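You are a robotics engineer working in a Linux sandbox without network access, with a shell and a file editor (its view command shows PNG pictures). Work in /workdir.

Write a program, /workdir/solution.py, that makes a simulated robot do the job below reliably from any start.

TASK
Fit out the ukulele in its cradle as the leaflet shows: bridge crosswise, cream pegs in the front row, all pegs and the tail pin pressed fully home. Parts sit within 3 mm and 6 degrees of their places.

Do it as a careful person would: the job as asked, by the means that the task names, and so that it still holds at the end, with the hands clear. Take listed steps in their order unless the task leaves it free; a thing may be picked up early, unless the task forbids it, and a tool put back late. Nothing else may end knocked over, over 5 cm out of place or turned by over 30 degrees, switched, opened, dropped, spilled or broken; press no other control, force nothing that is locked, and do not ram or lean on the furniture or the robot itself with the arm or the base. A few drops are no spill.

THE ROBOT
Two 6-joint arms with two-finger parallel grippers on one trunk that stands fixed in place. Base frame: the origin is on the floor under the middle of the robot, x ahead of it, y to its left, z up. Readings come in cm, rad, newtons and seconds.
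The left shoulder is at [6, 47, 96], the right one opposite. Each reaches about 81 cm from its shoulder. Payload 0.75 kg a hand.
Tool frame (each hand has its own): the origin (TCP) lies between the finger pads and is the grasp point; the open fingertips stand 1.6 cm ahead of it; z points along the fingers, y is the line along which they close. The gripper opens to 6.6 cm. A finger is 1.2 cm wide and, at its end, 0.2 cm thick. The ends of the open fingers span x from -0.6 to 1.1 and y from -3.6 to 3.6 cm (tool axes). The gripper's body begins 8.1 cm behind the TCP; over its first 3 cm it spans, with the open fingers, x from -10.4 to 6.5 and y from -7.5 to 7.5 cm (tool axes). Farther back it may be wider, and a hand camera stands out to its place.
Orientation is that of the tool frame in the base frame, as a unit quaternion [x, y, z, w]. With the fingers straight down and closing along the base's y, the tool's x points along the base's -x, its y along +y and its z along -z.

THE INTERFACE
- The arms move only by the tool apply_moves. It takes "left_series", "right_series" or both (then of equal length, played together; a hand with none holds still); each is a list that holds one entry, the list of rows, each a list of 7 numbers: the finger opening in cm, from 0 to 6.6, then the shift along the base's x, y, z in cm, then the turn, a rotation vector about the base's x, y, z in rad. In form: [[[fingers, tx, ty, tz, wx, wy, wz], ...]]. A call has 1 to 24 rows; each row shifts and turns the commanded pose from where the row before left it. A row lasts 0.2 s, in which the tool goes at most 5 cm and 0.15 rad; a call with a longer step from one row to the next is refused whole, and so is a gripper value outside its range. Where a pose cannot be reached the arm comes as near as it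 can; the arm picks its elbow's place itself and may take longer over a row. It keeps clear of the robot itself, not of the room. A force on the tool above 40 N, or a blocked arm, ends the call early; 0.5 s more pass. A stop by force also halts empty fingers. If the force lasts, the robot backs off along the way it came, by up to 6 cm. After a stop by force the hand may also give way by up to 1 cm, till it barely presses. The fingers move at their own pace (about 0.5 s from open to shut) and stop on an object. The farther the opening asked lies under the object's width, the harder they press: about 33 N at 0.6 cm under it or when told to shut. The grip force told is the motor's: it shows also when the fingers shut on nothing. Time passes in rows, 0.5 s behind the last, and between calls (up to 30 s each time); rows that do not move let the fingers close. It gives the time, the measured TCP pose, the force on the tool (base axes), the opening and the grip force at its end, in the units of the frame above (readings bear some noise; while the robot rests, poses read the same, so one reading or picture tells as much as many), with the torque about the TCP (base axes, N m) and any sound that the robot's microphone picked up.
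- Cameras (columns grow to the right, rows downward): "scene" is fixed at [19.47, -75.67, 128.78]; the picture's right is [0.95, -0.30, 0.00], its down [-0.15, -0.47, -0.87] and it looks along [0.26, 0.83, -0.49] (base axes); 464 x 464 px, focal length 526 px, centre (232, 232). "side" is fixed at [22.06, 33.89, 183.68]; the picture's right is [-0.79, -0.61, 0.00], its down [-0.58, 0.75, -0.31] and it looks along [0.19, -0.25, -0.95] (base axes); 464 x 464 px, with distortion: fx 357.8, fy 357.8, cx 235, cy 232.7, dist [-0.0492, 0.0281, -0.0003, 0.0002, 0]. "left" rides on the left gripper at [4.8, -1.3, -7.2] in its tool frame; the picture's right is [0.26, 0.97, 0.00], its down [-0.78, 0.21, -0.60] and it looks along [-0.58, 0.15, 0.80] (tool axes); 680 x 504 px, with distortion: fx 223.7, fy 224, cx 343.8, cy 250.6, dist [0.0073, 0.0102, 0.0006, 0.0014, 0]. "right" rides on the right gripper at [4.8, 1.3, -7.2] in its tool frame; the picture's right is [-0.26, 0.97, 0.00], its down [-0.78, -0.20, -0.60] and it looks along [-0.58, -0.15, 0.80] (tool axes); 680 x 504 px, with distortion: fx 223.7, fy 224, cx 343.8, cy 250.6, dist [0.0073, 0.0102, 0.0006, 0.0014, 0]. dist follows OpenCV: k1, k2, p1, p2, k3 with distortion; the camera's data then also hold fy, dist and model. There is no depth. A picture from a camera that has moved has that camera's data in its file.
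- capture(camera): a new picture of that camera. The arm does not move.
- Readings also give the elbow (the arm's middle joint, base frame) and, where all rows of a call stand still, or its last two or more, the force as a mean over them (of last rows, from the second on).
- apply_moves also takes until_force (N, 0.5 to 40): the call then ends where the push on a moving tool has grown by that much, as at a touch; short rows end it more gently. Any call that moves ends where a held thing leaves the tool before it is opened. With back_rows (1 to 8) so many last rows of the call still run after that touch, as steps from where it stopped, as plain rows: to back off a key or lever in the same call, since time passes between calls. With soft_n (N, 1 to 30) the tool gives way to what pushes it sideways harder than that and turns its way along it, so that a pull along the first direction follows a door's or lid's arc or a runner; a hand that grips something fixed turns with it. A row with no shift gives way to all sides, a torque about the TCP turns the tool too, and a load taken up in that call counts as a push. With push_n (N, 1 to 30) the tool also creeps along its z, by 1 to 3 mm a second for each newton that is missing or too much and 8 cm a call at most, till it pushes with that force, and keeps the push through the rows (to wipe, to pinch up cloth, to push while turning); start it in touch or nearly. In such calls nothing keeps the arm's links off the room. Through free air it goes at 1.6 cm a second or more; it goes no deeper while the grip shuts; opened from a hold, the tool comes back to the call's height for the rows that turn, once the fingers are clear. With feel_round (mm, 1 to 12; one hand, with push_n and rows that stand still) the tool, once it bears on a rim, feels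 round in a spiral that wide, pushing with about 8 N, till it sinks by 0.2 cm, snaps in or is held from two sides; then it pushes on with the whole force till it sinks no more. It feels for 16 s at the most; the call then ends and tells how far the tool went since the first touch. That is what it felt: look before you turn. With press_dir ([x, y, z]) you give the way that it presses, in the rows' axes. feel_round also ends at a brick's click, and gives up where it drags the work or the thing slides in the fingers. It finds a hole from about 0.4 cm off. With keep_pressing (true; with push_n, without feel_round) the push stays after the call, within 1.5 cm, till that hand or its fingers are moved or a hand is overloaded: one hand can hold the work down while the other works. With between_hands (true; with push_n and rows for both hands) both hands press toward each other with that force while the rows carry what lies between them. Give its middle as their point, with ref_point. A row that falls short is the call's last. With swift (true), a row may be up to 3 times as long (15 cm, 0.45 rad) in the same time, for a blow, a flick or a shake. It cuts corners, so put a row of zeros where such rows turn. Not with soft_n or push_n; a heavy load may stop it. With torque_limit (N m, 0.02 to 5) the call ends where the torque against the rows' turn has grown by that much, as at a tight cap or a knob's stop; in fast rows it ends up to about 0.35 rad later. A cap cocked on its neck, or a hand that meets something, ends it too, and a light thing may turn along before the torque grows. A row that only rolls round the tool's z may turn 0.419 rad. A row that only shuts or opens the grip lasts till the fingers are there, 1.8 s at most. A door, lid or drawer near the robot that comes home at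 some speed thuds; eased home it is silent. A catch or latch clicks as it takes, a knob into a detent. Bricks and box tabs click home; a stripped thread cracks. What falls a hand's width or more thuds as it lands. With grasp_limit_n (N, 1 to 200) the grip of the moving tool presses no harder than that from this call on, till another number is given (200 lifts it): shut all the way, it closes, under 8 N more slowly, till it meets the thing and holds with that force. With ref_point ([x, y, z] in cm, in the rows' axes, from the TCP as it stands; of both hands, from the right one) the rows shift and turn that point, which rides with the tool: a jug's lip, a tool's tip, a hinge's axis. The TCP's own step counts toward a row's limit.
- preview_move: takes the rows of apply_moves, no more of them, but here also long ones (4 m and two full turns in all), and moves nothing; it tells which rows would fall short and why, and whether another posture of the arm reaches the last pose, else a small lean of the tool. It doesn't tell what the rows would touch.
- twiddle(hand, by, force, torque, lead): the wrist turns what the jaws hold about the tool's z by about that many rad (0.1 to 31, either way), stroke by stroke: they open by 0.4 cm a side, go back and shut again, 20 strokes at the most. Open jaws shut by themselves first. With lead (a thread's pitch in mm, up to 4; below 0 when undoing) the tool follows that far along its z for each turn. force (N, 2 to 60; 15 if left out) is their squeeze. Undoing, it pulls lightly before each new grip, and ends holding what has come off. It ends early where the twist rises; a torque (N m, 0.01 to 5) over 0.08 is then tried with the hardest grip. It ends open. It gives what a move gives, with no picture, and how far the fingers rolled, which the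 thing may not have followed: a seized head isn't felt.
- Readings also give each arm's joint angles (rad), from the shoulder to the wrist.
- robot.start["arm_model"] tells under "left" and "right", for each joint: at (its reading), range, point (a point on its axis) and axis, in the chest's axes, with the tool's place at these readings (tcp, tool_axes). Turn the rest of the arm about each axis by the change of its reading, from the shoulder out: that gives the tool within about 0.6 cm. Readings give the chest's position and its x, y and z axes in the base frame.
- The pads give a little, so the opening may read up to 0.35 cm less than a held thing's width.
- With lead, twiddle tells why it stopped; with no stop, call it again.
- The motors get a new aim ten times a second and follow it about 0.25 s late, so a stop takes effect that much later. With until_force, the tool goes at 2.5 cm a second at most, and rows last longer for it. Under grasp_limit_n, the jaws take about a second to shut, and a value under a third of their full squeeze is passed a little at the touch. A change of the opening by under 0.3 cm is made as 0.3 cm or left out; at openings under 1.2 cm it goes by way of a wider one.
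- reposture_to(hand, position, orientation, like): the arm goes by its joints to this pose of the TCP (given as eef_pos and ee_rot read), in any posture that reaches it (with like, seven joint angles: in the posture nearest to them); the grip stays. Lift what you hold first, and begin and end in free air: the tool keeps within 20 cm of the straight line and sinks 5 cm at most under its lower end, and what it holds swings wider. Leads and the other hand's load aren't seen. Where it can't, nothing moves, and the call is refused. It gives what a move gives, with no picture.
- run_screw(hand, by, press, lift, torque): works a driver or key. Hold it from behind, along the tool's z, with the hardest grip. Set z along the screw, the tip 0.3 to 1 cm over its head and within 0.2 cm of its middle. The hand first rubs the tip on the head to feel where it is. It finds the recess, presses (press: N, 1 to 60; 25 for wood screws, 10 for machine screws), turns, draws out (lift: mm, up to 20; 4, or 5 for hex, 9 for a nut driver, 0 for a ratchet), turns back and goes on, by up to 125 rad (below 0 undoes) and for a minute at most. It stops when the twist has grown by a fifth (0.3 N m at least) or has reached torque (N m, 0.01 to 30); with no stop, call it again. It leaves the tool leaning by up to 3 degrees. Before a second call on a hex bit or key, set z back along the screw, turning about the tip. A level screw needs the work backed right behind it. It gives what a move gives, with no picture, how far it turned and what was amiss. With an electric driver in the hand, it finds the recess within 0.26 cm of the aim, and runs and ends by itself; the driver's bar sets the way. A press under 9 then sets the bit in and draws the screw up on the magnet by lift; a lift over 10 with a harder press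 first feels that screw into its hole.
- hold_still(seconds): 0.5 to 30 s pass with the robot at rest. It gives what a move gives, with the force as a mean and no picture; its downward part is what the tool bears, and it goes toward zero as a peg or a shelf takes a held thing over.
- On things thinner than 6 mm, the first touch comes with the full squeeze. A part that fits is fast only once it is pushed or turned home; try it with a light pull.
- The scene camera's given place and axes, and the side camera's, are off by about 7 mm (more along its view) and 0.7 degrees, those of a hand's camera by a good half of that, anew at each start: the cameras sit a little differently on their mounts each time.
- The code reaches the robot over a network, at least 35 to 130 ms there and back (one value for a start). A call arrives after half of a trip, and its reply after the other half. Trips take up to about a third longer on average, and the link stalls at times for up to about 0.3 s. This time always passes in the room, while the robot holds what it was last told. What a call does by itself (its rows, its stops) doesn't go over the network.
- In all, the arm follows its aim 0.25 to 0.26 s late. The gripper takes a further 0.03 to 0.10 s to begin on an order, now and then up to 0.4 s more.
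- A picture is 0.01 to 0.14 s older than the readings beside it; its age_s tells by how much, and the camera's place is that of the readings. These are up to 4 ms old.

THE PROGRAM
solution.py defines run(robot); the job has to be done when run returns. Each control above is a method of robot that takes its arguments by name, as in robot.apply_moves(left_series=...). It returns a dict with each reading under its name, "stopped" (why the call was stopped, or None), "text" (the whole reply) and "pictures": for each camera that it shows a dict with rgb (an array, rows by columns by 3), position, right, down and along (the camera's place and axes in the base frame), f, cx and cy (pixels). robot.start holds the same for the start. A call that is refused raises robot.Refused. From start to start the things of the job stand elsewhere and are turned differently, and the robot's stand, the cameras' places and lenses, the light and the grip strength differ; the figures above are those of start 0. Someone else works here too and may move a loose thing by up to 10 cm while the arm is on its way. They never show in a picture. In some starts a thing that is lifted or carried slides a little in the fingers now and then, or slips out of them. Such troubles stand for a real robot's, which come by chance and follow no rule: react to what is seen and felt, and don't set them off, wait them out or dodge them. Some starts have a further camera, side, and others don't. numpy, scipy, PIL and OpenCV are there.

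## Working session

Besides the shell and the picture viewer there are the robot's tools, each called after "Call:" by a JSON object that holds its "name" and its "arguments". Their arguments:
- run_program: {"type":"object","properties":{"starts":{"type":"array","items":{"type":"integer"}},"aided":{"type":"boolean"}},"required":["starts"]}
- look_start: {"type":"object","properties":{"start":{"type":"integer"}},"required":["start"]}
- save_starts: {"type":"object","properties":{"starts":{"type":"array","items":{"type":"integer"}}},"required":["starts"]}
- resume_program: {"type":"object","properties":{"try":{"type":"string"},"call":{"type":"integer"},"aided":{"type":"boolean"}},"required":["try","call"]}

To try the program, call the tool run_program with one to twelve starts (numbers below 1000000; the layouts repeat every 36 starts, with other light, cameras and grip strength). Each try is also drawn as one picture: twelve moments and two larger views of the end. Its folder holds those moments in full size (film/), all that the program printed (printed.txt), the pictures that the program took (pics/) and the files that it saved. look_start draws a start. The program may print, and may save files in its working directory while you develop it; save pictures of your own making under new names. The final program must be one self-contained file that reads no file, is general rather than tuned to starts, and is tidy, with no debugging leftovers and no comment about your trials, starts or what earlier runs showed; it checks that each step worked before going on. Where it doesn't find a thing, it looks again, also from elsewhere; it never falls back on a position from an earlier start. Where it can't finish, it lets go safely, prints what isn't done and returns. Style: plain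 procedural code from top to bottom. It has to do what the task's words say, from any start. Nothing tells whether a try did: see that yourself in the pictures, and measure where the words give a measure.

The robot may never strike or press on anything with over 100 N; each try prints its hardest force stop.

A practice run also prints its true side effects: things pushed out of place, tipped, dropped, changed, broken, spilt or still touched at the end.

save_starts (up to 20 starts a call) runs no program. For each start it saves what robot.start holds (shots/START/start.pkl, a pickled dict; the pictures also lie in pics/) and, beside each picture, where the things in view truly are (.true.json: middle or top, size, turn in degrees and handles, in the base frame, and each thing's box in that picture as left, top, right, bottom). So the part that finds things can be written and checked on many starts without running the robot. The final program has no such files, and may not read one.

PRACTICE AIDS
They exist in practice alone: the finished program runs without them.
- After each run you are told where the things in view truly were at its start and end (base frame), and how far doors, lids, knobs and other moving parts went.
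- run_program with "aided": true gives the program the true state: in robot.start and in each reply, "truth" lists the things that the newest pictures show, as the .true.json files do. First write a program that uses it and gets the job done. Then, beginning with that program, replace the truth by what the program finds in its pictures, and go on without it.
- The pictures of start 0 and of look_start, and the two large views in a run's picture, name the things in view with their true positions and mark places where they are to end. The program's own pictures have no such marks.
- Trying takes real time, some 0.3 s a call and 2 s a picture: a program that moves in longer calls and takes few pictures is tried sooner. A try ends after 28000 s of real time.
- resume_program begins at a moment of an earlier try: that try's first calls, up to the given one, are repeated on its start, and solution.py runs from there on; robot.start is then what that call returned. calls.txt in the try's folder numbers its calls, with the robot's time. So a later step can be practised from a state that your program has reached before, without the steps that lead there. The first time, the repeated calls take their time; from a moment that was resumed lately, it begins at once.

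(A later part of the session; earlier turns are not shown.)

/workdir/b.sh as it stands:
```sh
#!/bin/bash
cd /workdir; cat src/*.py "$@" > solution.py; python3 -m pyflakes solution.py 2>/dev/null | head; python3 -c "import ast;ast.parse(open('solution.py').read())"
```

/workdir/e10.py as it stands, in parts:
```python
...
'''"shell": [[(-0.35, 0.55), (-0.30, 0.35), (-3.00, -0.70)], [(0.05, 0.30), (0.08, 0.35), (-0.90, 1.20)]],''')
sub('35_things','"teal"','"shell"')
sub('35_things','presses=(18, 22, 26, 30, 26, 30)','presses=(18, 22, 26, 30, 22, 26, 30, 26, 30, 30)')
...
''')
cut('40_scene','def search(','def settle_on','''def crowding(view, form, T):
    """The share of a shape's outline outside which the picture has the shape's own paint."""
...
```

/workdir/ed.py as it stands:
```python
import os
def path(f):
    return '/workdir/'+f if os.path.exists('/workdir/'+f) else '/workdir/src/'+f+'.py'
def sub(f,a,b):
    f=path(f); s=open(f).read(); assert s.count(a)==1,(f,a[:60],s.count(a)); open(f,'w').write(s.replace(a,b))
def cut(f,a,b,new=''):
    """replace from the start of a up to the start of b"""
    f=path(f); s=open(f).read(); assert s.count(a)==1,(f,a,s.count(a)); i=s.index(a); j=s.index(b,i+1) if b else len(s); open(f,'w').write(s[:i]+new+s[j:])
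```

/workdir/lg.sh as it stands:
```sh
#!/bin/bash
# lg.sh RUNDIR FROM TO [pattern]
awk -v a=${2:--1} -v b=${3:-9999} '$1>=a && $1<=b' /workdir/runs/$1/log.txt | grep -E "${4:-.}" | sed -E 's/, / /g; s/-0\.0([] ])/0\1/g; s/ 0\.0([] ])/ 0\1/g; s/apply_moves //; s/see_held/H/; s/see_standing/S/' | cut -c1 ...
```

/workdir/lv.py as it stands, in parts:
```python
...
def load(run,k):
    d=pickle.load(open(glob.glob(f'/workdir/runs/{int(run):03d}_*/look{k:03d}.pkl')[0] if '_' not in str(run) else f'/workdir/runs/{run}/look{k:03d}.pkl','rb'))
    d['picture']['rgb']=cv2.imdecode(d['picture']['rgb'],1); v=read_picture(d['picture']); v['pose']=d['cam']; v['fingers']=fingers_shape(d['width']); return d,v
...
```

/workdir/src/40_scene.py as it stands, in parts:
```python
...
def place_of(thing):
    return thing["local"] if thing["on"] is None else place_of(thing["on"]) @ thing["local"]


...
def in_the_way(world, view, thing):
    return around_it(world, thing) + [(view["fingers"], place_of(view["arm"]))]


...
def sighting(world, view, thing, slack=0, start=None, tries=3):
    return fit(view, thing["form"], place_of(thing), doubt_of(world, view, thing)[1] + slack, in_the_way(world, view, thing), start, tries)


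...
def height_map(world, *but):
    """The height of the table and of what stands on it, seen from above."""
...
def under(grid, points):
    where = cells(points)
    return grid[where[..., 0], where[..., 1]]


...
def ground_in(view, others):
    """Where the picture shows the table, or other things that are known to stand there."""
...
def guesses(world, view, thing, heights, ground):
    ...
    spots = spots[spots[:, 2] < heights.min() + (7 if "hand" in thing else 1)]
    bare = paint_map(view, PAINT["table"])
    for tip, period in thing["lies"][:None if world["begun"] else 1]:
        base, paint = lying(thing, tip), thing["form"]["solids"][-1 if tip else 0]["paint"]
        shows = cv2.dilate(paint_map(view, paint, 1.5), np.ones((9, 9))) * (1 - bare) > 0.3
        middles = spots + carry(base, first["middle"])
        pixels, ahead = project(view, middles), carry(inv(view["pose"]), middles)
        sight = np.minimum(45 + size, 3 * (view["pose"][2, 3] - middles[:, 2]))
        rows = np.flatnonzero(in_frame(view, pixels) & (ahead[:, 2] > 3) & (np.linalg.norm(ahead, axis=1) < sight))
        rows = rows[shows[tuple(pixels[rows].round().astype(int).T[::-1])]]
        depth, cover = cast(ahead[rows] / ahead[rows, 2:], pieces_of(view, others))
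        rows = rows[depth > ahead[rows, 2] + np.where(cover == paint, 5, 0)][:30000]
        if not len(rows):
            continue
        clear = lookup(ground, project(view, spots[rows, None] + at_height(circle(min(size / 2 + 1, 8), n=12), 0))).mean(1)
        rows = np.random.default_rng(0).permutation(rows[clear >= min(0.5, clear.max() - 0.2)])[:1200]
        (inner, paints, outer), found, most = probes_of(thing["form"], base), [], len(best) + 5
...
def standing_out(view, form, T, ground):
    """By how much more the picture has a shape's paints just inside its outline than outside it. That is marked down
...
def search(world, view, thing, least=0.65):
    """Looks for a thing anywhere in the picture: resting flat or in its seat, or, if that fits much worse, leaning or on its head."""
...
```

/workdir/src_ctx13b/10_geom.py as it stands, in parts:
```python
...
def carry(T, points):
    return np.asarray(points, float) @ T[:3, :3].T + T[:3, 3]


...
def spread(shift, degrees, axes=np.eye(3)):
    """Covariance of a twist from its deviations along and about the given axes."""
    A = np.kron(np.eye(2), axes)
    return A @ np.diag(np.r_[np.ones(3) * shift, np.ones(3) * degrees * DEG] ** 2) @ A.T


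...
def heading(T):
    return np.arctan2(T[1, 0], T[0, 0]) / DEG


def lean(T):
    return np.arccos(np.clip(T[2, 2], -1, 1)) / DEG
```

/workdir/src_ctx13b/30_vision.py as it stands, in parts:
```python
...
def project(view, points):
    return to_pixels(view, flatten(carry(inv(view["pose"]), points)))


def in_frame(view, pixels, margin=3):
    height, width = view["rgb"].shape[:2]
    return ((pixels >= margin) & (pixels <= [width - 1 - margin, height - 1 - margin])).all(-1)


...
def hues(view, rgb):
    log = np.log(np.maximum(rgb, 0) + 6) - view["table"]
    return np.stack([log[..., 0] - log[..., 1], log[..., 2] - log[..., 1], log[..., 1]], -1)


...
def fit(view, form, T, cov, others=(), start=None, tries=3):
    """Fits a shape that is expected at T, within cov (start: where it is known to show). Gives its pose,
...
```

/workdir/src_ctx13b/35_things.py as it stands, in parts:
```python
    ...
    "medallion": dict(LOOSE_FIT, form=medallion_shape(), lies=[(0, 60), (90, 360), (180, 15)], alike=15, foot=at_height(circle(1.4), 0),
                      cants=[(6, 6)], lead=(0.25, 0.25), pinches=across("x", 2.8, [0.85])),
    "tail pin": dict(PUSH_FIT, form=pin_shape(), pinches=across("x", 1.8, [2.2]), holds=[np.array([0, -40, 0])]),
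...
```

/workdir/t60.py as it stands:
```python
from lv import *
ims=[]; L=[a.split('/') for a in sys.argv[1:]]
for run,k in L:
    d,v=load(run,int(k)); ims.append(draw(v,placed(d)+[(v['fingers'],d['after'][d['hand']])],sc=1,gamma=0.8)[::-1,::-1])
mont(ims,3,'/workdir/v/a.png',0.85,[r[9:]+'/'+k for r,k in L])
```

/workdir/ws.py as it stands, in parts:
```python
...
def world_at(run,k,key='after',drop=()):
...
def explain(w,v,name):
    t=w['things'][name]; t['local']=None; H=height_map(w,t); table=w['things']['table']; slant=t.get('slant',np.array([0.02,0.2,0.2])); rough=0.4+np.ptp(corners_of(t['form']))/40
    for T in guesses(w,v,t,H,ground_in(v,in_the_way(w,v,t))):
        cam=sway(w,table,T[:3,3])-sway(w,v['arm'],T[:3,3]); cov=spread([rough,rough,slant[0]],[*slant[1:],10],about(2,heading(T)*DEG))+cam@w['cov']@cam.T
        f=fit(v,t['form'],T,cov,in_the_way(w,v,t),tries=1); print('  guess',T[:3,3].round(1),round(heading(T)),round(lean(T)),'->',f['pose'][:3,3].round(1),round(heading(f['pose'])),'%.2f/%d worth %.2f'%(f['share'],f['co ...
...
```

View /workdir/v/a.png

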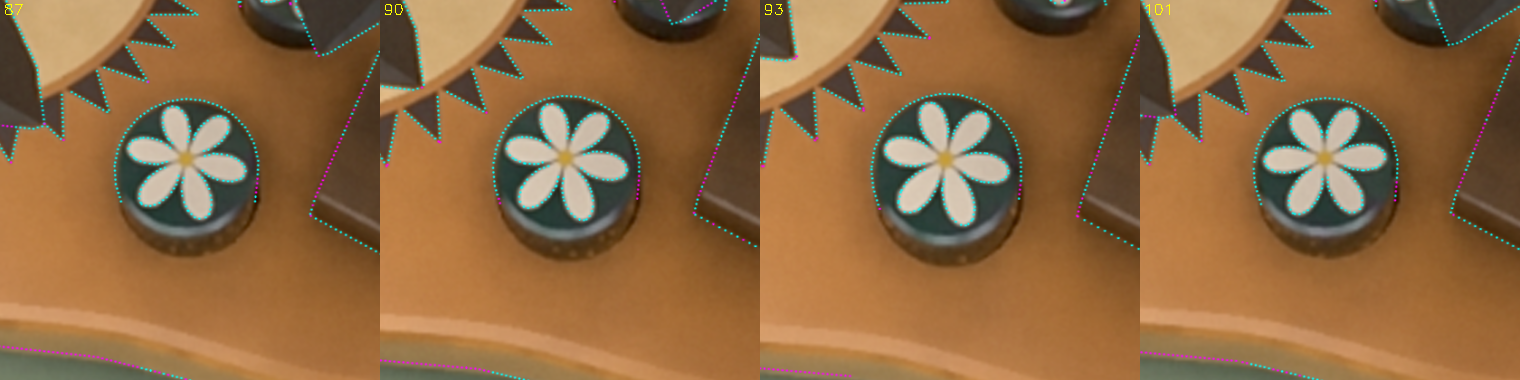

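```bash
cd /workdir; python3 - <<'EOF'
from ed import *
sub('35_things','''cants=[(6, 6)], lead=(0.25, 0.25), pinches''','''cants=[(6, 6)], lead=(0.25, 0.25), home=0.42, pinches''')
EOF
W=150 ./lg.sh 038_start219 84 121 | grep -v -E "sink|line_up" | head -60
```

```text
84 S True [41.2 11.22 74.02] uku 0.75/254 med 0.87/142 med 0.87/142
85 S True [41.2 11.22 74.02] uku 0.52/71 med 0.83/131 med 0.83/131
86 H -5.51 +21.05 h -0.65 -0.62 r +0.0 -0.5 0 F [14 17 -11] w 2.64 [0.82 0 1.83] uku 0.56/97 med 0.76/93 med 0.74/91
86 pick medallion 1 True right cost 3.15 w 2.8 tilt 38.94 False
87 H -0.28 -0.05 h +5.33 +5.58 r +0.9 +5.0 0 F [-23 -19 1] w 2.64 [0.82 0 1.83] uku 0.87/752 med 0.66/83 med 0.68/84
88 H +0.11 +0.15 h +1.63 +1.91 r +0.1 +5.8 -0.1 F [5 2 5] w 2.64 [0.81 0.01 1.84] uku 0.81/658 med 0.65/77 med 0.65/73
89 H +0.00 +0.01 h +0.67 +0.96 r -0.3 +5.9 -0.1 F [-4 -4 4] w 2.64 [0.82 0.01 1.84] uku 0.84/565 med 0.53/73 med 0.59/75
89 call 441 {'stopped': 'stopped in row 2 (right hand): the force on the tool passed its limit at 40 N (the readings are from after the stop); the com
90 H +0.07 +0.01 h -0.30 -0.04 r -0.5 +5.2 -0.1 F [-4 -3 4] w 2.64 [0.82 0.01 1.84] med 0.52/42 med 0.36/50 med 0.40/45
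91 H +0.14 +0.21 h +0.52 +0.92 r 0 +8.2 -0.2 F [-2 -1 4] w 2.64 [0.86 0.01 1.8] uku 0.82/576 med 0.44/58 med 0.59/64
92 H +0.14 +0.07 h +0.97 +1.21 r +0.3 +5.1 -0.1 F [24 21 -8] w 2.64 [0.82 0.01 1.86] uku 0.80/565 med 0.74/75 med 0.82/80
93 H +0.11 +0.02 h -0.28 -0.06 r -0.1 +4.6 -0.1 F [-22 -21 10] w 2.64 [0.82 0.01 1.86] med 0.44/56 med 0.43/55 med 0.45/44
94 H +0.12 +0.01 h +0.79 +1.08 r 0 +5.9 -0.1 F [-22 -18 2] w 2.64 [0.81 0.01 1.87] uku 0.81/550 med 0.53/59 med 0.55/59
95 H +0.26 +0.02 h -0.32 -0.04 r -0.4 +5.8 -0.1 F [0 -1 13] w 2.64 [0.81 0.01 1.87] uku 0.85/460 med 0.55/38 med 0.64/47
96 H -0.00 -0.09 h +0.63 +1.12 r -1.8 +10.0 -0.4 F [13 9 -8] w 2.64 [0.91 0 1.77] uku 0.79/540 med 0.49/33 med 0.74/38
97 H +0.20 -0.08 h +0.85 +1.13 r +0.6 +5.8 -0.1 F [23 19 -8] w 2.64 [0.9 0 1.76] uku 0.80/536 med 0.69/38 med 0.54/28
98 H +0.26 +0.02 h -0.22 +0.03 r -0.2 +5.1 -0.1 F [-7 -8 10] w 2.64 [0.9 0 1.76] uku 0.83/377 med 0.50/20 med 0.46/18
99 H -0.15 +0.03 h +0.76 +1.06 r -0.3 +6.1 -0.1 F [19 16 -10] w 2.64 [0.9 0 1.75] uku 0.77/473 med 0.51/22 med 0.56/23
100 H +0.20 +0.07 h -0.25 -0.02 r -0.7 +4.6 -0.1 F [-8 -9 9] w 2.64 [0.9 0 1.75] med 0.21/7 med 0.21/7 med 0.35/13
101 H -0.08 +0.03 h +0.49 +0.79 r 0 +6.2 -0.1 F [-19 -14 5] w 2.64 [0.9 0 1.75] med 0.40/17 med 0.43/19 med 0.49/20
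102 H +0.26 +0.01 h -0.25 +0.00 r -0.9 +5.2 -0.1 F [-23 -18 8] w 2.64 [0.9 0 1.75] med 0.46/14 med 0.40/14 med 0.40/18
103 H +0.06 +0.26 h +0.62 +0.93 r -0.1 +6.3 -0.1 F [3 4 -9] w 2.64 [0.9 0 1.75] uku 0.79/481 med 0.64/27 med 0.63/26
104 H +0.24 +0.07 h -0.29 -0.02 r -0.3 +5.5 -0.1 F [-10 -11 11] w 2.64 [0.9 0 1.75] med 0.35/7 med 0.39/13 med 0.51/11
105 H -0.11 -0.01 h +0.78 +1.09 r -0.1 +6.3 -0.1 F [19 15 -7] w 2.64 [0.9 0 1.74] uku 0.78/482 med 0.62/26 med 0.46/37
106 H +0.20 +0.06 h -0.23 +0.00 r -0.7 +4.7 -0.1 F [-8 -7 6] w 2.64 [0.9 0 1.74] med 0.52/17 med 0.42/14 med 0.50/18
107 H +0.11 +0.05 h +0.75 +1.06 r +0.1 +6.4 -0.1 F [16 13 -8] w 2.64 [0.91 0 1.73] uku 0.79/508 med 0.60/26 med 0.61/27
108 H +0.43 +0.06 h +0.08 +0.30 r -0.4 +4.6 -0.1 F [3 1 9] w 2.64 [0.92 0 1.73] uku 0.85/418 med 0.56/24 med 0.57/24
109 H -0.06 +0.23 h +0.75 +1.05 r +0.2 +6.2 -0.1 F [19 16 -10] w 2.64 [0.92 0 1.72] uku 0.80/500 med 0.62/26 med 0.72/31
110 H +0.26 +0.08 h -0.53 +0.09 r -0.1 +12.8 -0.5 F [0 -3 6] w 2.64 [0.95 0.01 1.79] med 0.27/8 med 0.21/6 med 0.50/14
110 enter ----- medallion 1 False 201
111 H -5.46 +21.14 h -1.46 -1.23 r +2.7 -3.8 -0.1 F [-9 -13 10] w 2.64 [0.93 0.01 1.92] uku 0.46/37 med 0.59/24 med 0.80/32
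112 H -5.64 +21.10 h -2.77 -2.76 r +0.2 -0.2 0 F [-9 -14 9] w 2.64 [0.93 0.01 1.93] uku 0.15/9 med 0.72/29 med 0.72/28
113 set_down True [41.2 11.22 74.02] [41.23 10.99 73.67] 1.51 uku 0.51/61 med 0.77/136 med 0.77/136
114 S True [41.38 10.96 73.84] uku 0.69/164 med 0.86/132 med 0.86/132
115 S True [41.38 10.97 73.85] uku 0.80/105 med 0.80/130 med 0.80/130
116 H -5.47 +20.79 h -1.05 -0.93 r -0.2 -2.4 +0.0 F [8 21 -12] w 2.64 [1.26 0 1.96] uku 0.74/100 med 0.70/100 med 0.67/81
116 pick medallion 1 True right cost 4.12 w 2.8 tilt 38.94 False
117 H -0.05 +0.13 h +5.75 +6.07 r +0.2 +6.7 +0.1 F [-24 -19 0] w 2.64 [1.25 0 1.97] uku 0.87/628 med 0.72/98 med 0.73/95
118 H +0.01 +0.02 h +1.79 +2.06 r 0 +5.4 +0.1 F [5 5 6] w 2.64 [1.23 0.01 1.99] uku 0.83/713 med 0.72/94 med 0.76/96
119 H +0.02 +0.03 h +0.65 +0.95 r +0.0 +6.1 +0.1 F [-20 -16 4] w 2.64 [1.24 0.01 1.99] uku 0.84/620 med 0.58/93 med 0.59/90
120 H +0.05 +0.03 h -0.55 -0.23 r +0.1 +6.7 +0.1 F [-24 -21 9] w 2.64 [1.24 0.01 1.98] uku 0.87/514 med 0.62/74 med 0.69/72
120 push_in 2 +0.04 -0.10 h -0.66 -0.34 r +0.1 +6.5 +0.1
120 enter ----- medallion 1 True 12
121 inspect medallion 1 True proud 0.17 -0.00 +0.00 h -0.47 -0.43 r 0 -0.8 +0.0 uku 0.88/777 med 0.92/112
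121 fit_part ===== medallion 1 True 269 calls; now 673 t 1011.7 cpu 125.17 wall 1272.06
```

```bash
cd /workdir; W=150 ./lg.sh 038_start233 86 158 | grep -v -E "sink|line_up|survey" | sed -E 's/F \[[^]]*\] //' | head -90
```

```text
87 S True [44.34 17.0 74.11] uku 0.83/169 nut 0.81/52 nut 0.81/52
88 S True [44.34 17.0 74.11] uku 0.72/123 nut 0.73/55 nut 0.73/55
89 H -11.12 +41.42 h -1.02 -0.96 r -0.1 -1.0 -66.3 w 0.66 [0.47 0.01 2.48] uku 0.77/99 nut 0.59/29 nut 0.59/29
89 pick nut True left cost 0.99 w 0.8 tilt 10.0 True
90 H -15.49 +28.43 h -1.46 -1.42 r -0.7 +0.1 +44.2 w 0.66 [0.46 0.02 2.52] uku 0.78/177 nut 0.74/37 nut 0.76/37
91 H -15.65 +28.72 h -2.99 -2.98 r 0 +0.1 +44.3 w 0.66 [0.46 0.03 2.52] uku 0.52/77 nut 0.70/35 nut 0.69/34
92 set_down True [40.0 4.0 74.1] [40.03 4.02 74.09] 1.67 uku 0.88/204 nut 0.84/59 nut 0.84/59
93 S True [40.03 4.01 74.11] uku 0.68/196 nut 0.75/54 nut 0.75/54
94 S True [40.04 4.01 74.11] nut 0.00/0 nut 0.00/0 nut 0.61/52
95 H -15.38 +28.83 h -0.33 -0.29 r -1.5 -0.9 +44.9 w 0.66 [0.81 0 3.33] uku 0.74/142 nut 0.70/43 nut 0.71/44
95 pick nut True right cost 0.93 w 0.8 tilt 10.91 False
95 call 288 {'stopped': 'stopped in row 20 (right hand): the held thing left the tool; the commanded pose is now the measured one' 'stopped in row 20 
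95 H -0.05 +0.40 h +5.54 +5.83 r -3.8 +3.8 +0.7 w 0 [0.81 0 3.33] 
97 find nut True [51.65 -18.07 74.5] 89.99
99 S True [29.66 -10.12 74.1] nut 0.00/0 nut 0.00/0 nut 0.87/26
99 pick nut False right cost 21.1 w 3.6 tilt 55.94 False
100 S False None nut 0.71/27 nut 0.00/0 nut 0.00/0
100 pick nut False right cost 1.0 w 0.8 tilt 5.95 False
101 find nut True [49.66 -18.2 74.5] 90.0
103 S True [49.71 -18.21 74.5] uku 0.88/310 nut 0.81/73 nut 0.81/73
104 S True [49.71 -18.21 74.5] uku 0.75/160 nut 0.78/80 nut 0.78/80
105 H -5.68 +6.39 h -0.36 +0.46 r -74.1 +68.6 -64.6 w 3.47 [1.31 0.02 1.08] uku 0.89/236 nut 0.96/86
105 pick nut True right cost 34.96 w 3.6 tilt 20.0 True
106 H -11.62 +23.47 h -1.41 -0.53 r -92.1 +1.2 +0.8 w 3.47 [1.36 0.01 1.16] uku 0.77/210 uku 0.78/232 nut 0.97/87
107 H -11.47 +23.72 h -2.76 -1.94 r -90.0 +0.1 -0.6 w 3.47 [1.36 0.01 1.18] uku 0.97/151 nut 0.98/88
108 set_down True [44.0 0.9 74.5] [43.73 -1.14 74.53] 92.97 uku 0.76/398 nut 0.94/90 nut 0.94/90
110 S True [43.73 -1.12 74.48] uku 0.97/560 nut 0.97/73 nut 0.97/73
111 S True [43.73 -1.12 74.44] uku 0.90/392 nut 0.98/81 nut 0.98/81
112 H -11.94 +23.49 h -1.23 -0.42 r -89.5 -0.1 0 w 3.47 [-0.73 0 2.05] uku 0.95/493 nut 0.86/61
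112 pick nut True left cost 37.41 w 3.6 tilt 15.0 True
113 H -13.82 +29.72 h -1.69 -0.87 r -89.5 +0.2 +0.2 w 3.47 [-0.74 -0.01 2.07] uku 0.93/243 nut 0.97/68
114 H -13.69 +29.57 h -2.68 -1.86 r -90.2 +0.2 -0.6 w 3.47 [-0.74 -0.01 2.08] uku 0.92/212 nut 0.99/69
115 set_down True [42.0 6.9 74.5] [41.99 5.09 74.44] 88.11 uku 0.94/282 nut 0.96/76 nut 0.96/76
117 S False [41.99 5.09 74.45] nut 0.00/0 nut 0.00/0 nut 0.48/31
118 S True [41.97 5.12 74.49] nut 0.00/0 nut 0.00/0 nut 0.51/43
119 H -13.47 +29.70 h -0.99 -0.15 r -88.8 +0.1 -1.0 w 3.47 [1.52 0 2.44] uku 0.89/278 nut 0.65/51 nut 0.65/52
119 pick nut True left cost 25.81 w 3.6 tilt 60.0 True
120 H -11.80 +24.48 h -1.54 -1.50 r +0.6 +1.2 +89.8 w 3.51 [1.54 0 2.42] uku 0.01/16 uku 0.01/12 nut 0.84/66
121 H -11.62 +24.61 h -2.89 -2.87 r -0.2 +0.1 +89.8 w 3.47 [1.54 0 2.42] uku 0.00/0 nut 0.79/63 nut 0.80/64
122 set_down True [44.0 0 74.1] [44.03 0.19 74.16] 2.56 uku 0.27/40 nut 0.76/78 nut 0.76/78
123 S True [44.17 0.22 74.03] uku 0.88/463 nut 0.89/68 nut 0.89/68
124 S True [44.19 0.24 73.98] nut 0.00/0 nut 0.00/0 nut 0.64/55
125 H -11.27 +25.05 h -0.61 -0.44 r +2.6 +1.4 -88.1 w 0.66 [0.85 0.13 3.38] uku 0.83/389 nut 0.51/32 nut 0.67/42
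125 pick nut True right cost 1.75 w 0.8 tilt 15.93 False
126 H +0.46 -0.01 h +5.24 +5.35 r -2.1 +1.3 +0.4 w 0.66 [0.85 0.14 3.39] uku 0.93/385 nut 0.92/58
127 H -0.20 -0.01 h +1.40 +1.70 r -4.2 +3.9 +0.2 w 0.66 [0.86 0.14 3.38] uku 0.94/387 nut 0.87/55
128 H -0.27 -0.05 h +0.65 +0.97 r -4.1 +4.3 0 w 0.66 [0.86 0.13 3.38] uku 0.95/415 nut 0.94/59
129 H +0.05 +0.03 h -0.58 -0.30 r -3.9 +3.5 -0.1 w 0.66 [0.86 0.13 3.37] uku 0.94/442 nut 0.87/27
129 push_in 1 +0.06 +0.06 h -0.70 -0.43 r -3.8 +3.4 -0.0
129 enter ----- nut True 17
130 inspect nut True proud 0.04 -0.03 +0.01 h -0.63 -0.56 r -1.2 +0.9 -0.1 uku 0.95/388 nut 0.93/37
131 inspect nut True proud -0.03 +0.02 +0.00 h -0.65 -0.63 r -0.6 +0.1 0 uku 0.91/174 nut 0.97/30
131 fit_part ===== nut True 193 calls; now 437 t 913.2 cpu 214.33 wall 1120.58
132 S True [38.31 28.14 74.6] uku 0.00/0 blo 0.81/201 sad 0.63/26
133 S True [38.32 28.14 74.6] uku 0.00/0 blo 0.79/228 sad 0.65/31
134 H -16.90 +21.47 h -1.94 -1.83 r +0.7 +1.3 +0.2 w 0.31 [0.94 0.01 2.7] sou 0.00/0 sad 0.46/22 sad 0.52/25
134 pick saddle True left cost 2.04 w 0.4 tilt 31.54 False
135 H -1.27 +0.48 h +4.94 +5.55 r +11.1 -7.0 -0.3 w 0.31 [1.51 0.03 2.36] sou 0.86/249 sad 0.39/18 sad 0.84/49
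136 H +0.01 +0.17 h +1.37 +1.63 r +5.6 +2.9 -0.3 w 0.31 [1.51 0.02 2.35] uku 0.95/893 sou 0.80/244 sad 0.84/49
137 H -0.29 +0.03 h +0.65 +0.96 r +5.8 +3.5 +0.3 w 0.31 [1.51 0.02 2.34] sou 0.78/206 sou 0.83/214 sad 0.88/52
138 H -0.02 +0.03 h -0.55 -0.25 r +6.2 +3.3 -0.9 w 0.31 [1.52 0.02 2.33] sou 0.91/203 sad 0.60/18 sad 0.67/20
138 push_in 2 +0.14 +0.01 h -0.70 -0.43 r +6.0 +2.9 -0.9
138 enter ----- saddle True 18
139 inspect saddle True proud 0.54 -0.09 +0.03 h -0.65 -0.06 r -0.1 +7.6 -0.4 uku 0.98/872 sou 0.90/252 sad 0.88/51
140 inspect saddle True proud 0.59 -0.17 +0.01 h -0.76 -0.01 r +0.6 +9.7 +0.1 uku 0.90/669 sou 0.93/88 sad 0.95/38
142 press 6
143 inspect saddle True proud 0.63 -0.19 -0.00 h -0.69 +0.03 r +0.5 +9.4 +0.7 uku 0.94/817 sou 0.86/227 sad 0.91/49
144 inspect saddle True proud 0.61 -0.18 +0.01 h -0.74 +0.01 r +0.6 +9.8 +0.1 uku 0.88/649 sou 0.87/88 sad 0.85/35
146 press 10
147 inspect saddle True proud 0.64 -0.21 -0.00 h -0.70 +0.04 r +0.5 +9.7 +0.6 uku 0.93/877 sou 0.87/209 sad 0.87/47
148 inspect saddle True proud 0.61 -0.17 +0.01 h -0.73 +0.01 r +0.6 +9.7 +0.1 uku 0.89/665 sou 0.85/86 sad 0.85/35
149 S True [55.37 7.24 78.77] uku 0.97/828 sad 0.90/47 sad 0.90/47
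150 S True [55.37 7.24 78.76] uku 0.97/938 sad 0.92/49 sad 0.92/49
151 H -0.11 -0.04 h +2.44 +3.20 r 0 +9.9 -0.7 w 0.31 [1.15 0.01 2.53] sou 0.84/244 sad 0.72/33 sad 0.71/34
151 pick saddle True left cost 0.55 w 0.4 tilt 36.32 False
152 H +0.01 +0.01 h +5.64 +5.98 r +6.0 +3.9 +0.1 w 0.31 [1.16 0 2.52] uku 0.98/647 sou 0.89/300 sad 0.87/40
153 H -0.12 +0.00 h +1.20 +1.53 r +6.1 +3.7 -0.5 w 0.31 [1.16 0 2.51] sou 0.90/223 sad 0.61/28 sad 0.64/30
154 H -0.36 +0.00 h +0.70 +1.00 r +6.0 +3.4 -0.2 w 0.31 [1.17 0 2.5] uku 0.96/1020 sou 0.88/196 sad 0.83/38
155 H -0.03 +0.02 h -0.64 -0.33 r +5.3 +3.5 -0.4 w 0.31 [1.17 0 2.49] sou 0.94/178 sad 0.70/16 sad 0.75/18
155 push_in 1 +0.02 -0.02 h -0.70 -0.42 r +5.3 +3.2 -0.5
155 enter ----- saddle True 14
156 inspect saddle True proud 0.06 -0.11 +0.01 h -0.63 -0.54 r -0.5 +1.1 -0.2 uku 0.96/834 sou 0.81/213 sad 0.93/43
157 inspect saddle True proud -0.1 +0.04 +0.01 h -0.71 -0.70 r -1.1 +0.1 0 uku 0.90/650 sou 0.93/86 sad 1.00/38
157 fit_part ===== saddle True 99 calls; now 536 t 1080.1 cpu 225.89 wall 1271.73
```

```bash
cd /workdir; cat > t73.py <<'EOF'
from ws import *
name=sys.argv[1].replace('_',' ')
for a in sys.argv[2:]:
    run,k=a.split('/'); w,v,D=world_at(run,int(k),drop=(name,)); w['begun']=True; t=w['things'][name]; t['hand']=v['arm']
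    r=search(w,v,t); print(a,r,*((place_of(t)[:3,3].round(2),round(lean(place_of(t))),'%.2f'%sighting(w,v,t)['share']) if r else ()))
EOF
python3 t73.py nut 038_start233/97 038_start233/98 038_start233/99 038_start233/100 038_start233/101; python3 t73.py fretboard 038_start227/22 038_start227/31 038_start227/24 038_start227/25 038_start227/43; ./b.sh dev/hooks.py
```

```text
038_start233/97 True [ 51.65 -18.07  74.5 ] 90 1.00
038_start233/98 True [ 51.59 -18.01  74.5 ] 90 0.97
038_start233/99 True [ 29.66 -10.12  74.1 ] 0 0.87
038_start233/100 False
038_start233/101 True [ 49.72 -18.22  74.5 ] 90 1.00
038_start227/22 False
038_start227/31 False
038_start227/24 False
038_start227/25 False
038_start227/43 False
```

```bash
cd /workdir; rm -f v/a.png; python3 t60.py 038_start233/97 038_start233/98 038_start233/99 038_start233/100 038_start233/101
```

```text
(no output)
```

View /workdir/v/a.png

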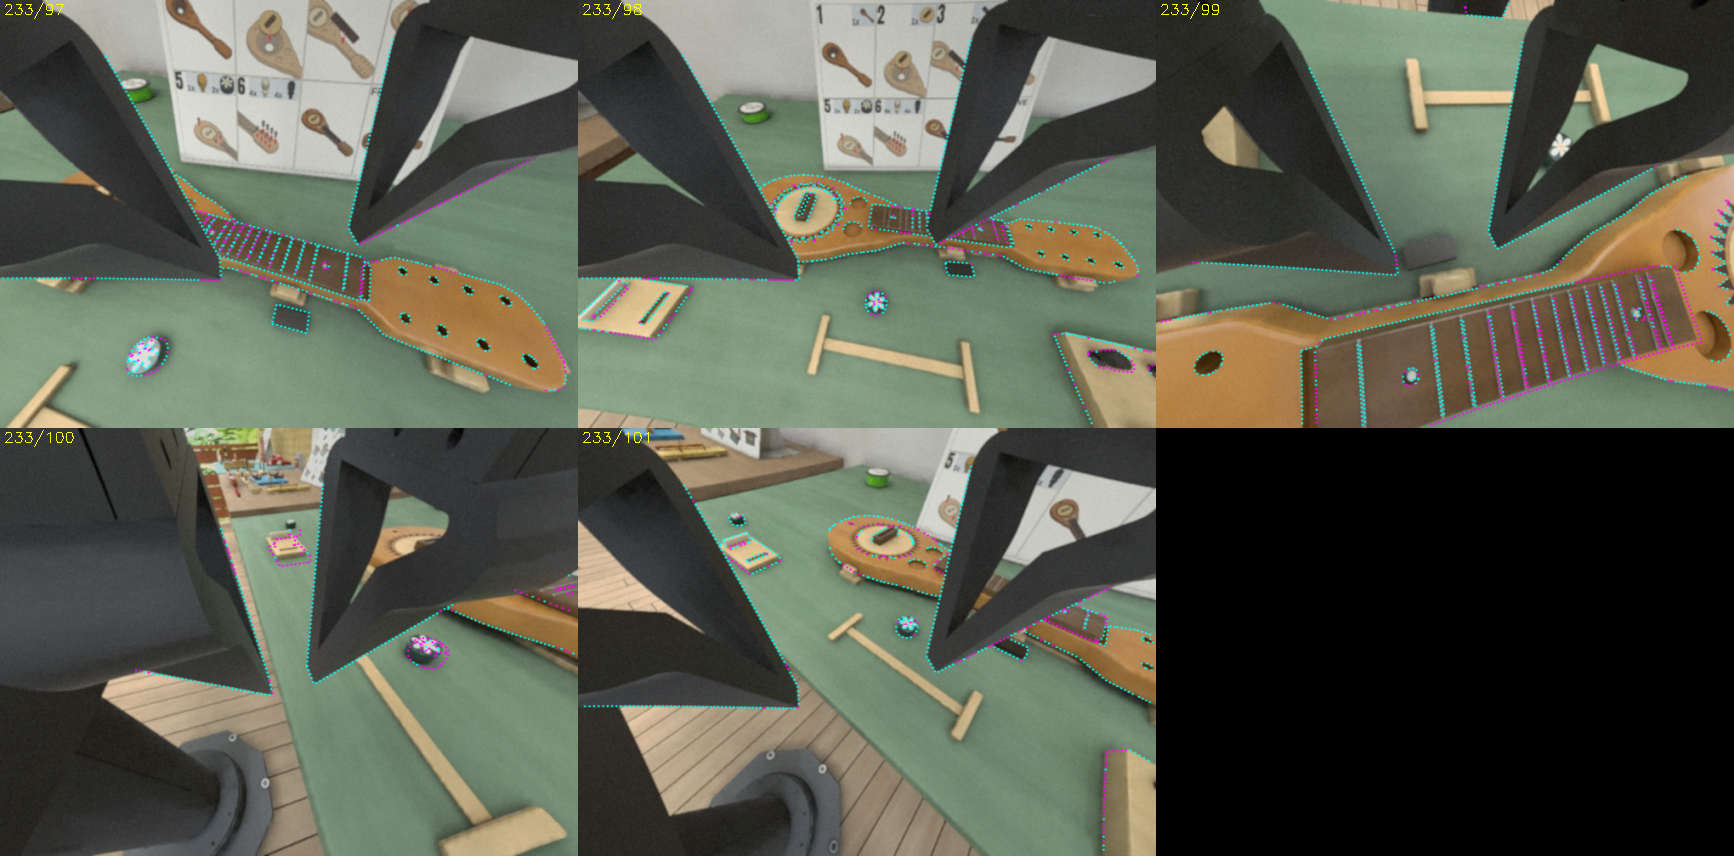

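```bash
cd /workdir; cat > /tmp/x.py <<'EOF'
import sys; sys.path.insert(0,'/workdir')
from ws import *
w,v,D=world_at('038_start233',99,drop=('nut',)); w['begun']=True; t=w['things']['nut']; t['hand']=v['arm']
explain(w,v,'nut')
T=load('038_start233',103)[0]['after']['nut']; print(T[:3,3],heading(T))
f=fit(v,t['form'],T,spread([1,1,0.1],[1,1,10]),in_the_way(w,v,t)); print(f['share'],f['count'],f['pose'][:3,3])
p=project(v,carry(f['pose'],[0,0,0.9])); print(p); hue=hues(v,cv2.GaussianBlur(v['rgb'],(0,0),1))
x,y=p.astype(int); print(hue[y-12:y+13:6,x-20:x+21:10].round(2))
H=height_map(w,t); print(under(H,f['pose'][:3,3]), standing_out(v,t['form'],f['pose'],ground_in(v,in_the_way(w,v,t))))
EOF
python3 /tmp/x.py
```

```text
  guess [ 51.  -18.2  74.1] -90 0 -> [ 51.1 -18.1  74.1] -85 0.45/29 worth 0.43
  guess [31.  -9.  74.1] -70 0 -> [ 29.8 -10.2  74.2] -89 0.87/27 worth 0.78
  guess [ 50.2 -18.6  74.1] 70 0 -> [ 50.2 -18.1  74.1] 88 0.10/6 worth 0.02
  guess [ 51.  -19.4  74.1] -90 0 -> [ 51.2 -19.4  74.1] -86 0.35/18 worth 0.21
  guess [ 50.6 -19.8  74.1] 70 0 -> [ 50.7 -19.9  74.1] 70 0.12/5 worth 0.02
  guess [ 51.5 -18.2  74.5] -90 90 -> [ 51.6 -18.1  74.5] -85 0.50/36 worth 0.50
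  guess [ 51.5 -19.4  74.5] -90 90 -> [ 51.6 -18.1  74.5] -85 0.48/35 worth 0.48
  guess [ 31.  -11.1  74.5] -70 90 -> [ 30.4 -10.3  74.8] -89 0.81/25 worth 0.67
  guess [31.  -9.9 74.5] -70 90 -> [ 30.3 -10.2  74.6] -89 0.80/24 worth 0.64
  guess [ 49.4 -17.9  74.5] 70 90 -> [ 49.8 -18.2  74.5] 95 0.50/36 worth 0.50
[ 49.713 -18.21   74.497] 94.87934632727388
0.5 36 [ 49.847 -18.211  74.486]
[357.282 206.406]
[[[ 0.08  0.05 -0.64]
  [ 0.14  0.09 -0.87]
  [ 0.23  0.17 -0.78]
  [ 0.21  0.17 -0.75]
  [ 0.21  0.17 -0.76]]

 [[ 0.22  0.19 -0.59]
  [ 0.23  0.18 -0.62]
  [ 0.25  0.21 -0.67]
  [ 0.24  0.18 -0.7 ]
  [ 0.23  0.19 -0.7 ]]

 [[ 0.22  0.18 -0.51]
  [ 0.21  0.19 -0.56]
  [ 0.24  0.21 -0.63]
  [ 0.22  0.17 -0.64]
  [ 0.23  0.18 -0.7 ]]

 [[ 0.22  0.19 -0.46]
  [ 0.24  0.2  -0.52]
  [ 0.22  0.18 -0.59]
  [ 0.24  0.18 -0.6 ]
  [ 0.24  0.17 -0.64]]

 [[ 0.22  0.19 -0.42]
  [ 0.23  0.2  -0.51]
  [ 0.23  0.18 -0.57]
  [ 0.19  0.16 -0.58]
  [ 0.1   0.1  -0.54]]]
74.102135 0.7583288828531901
```

```bash
cd /workdir; python3 - <<'EOF'
from ed import *
sub('40_scene','np.flatnonzero(in_frame(view, pixels) & (ahead','np.flatnonzero(in_frame(view, pixels, 20) & (ahead')
EOF
python3 t73.py nut 038_start233/99; (python3 t35.py reg 036_start200 036_start201 036_start202 036_start203 036_start204 036_start205 036_start206 036_start207 036_start209 036_start211 | grep MISS > /tmp/r1.txt &) ; python3 t35.py reg 037_start216 037_start217 037_start218 037_start224 037_start229 037_start232 037_start239 037_start243 037_start248 037_start249 | grep MISS; sleep 8; cat /tmp/r1.txt; ./b.sh dev/hooks.py
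```

```text
038_start233/99 False
start224 1  blo MISS c0.88 fre 0.1 c0.91 nut 0.1 c0.86
start232 0  rac MISS c1.00 sou 0.1 c0.65 med 0.0 c0.45
start239 0  sou 0.2 c0.89 fre MISS c0.91 med 0.2 c0.54
start243 0  sou 0.0 c0.90 fre MISS c0.93 med 0.3 c0.42
start248 3  rac MISS c1.00
start249 0  rac 0.1 c0.96 sou 0.1 c0.89 fre 0.2 c0.67 med 0.4 c0.72 med MISS c0.52
start203 0  rac MISS c0.47 sou 0.2 c0.91 fre 0.1 c0.90
start209 2  blo 0.0 c1.00 nut 0.0 c0.93 med MISS c0.67
start211 0  sou 0.0 c0.87 fre MISS c-0.09 med 7.3 c0.70 med 0.1 c0.49
```

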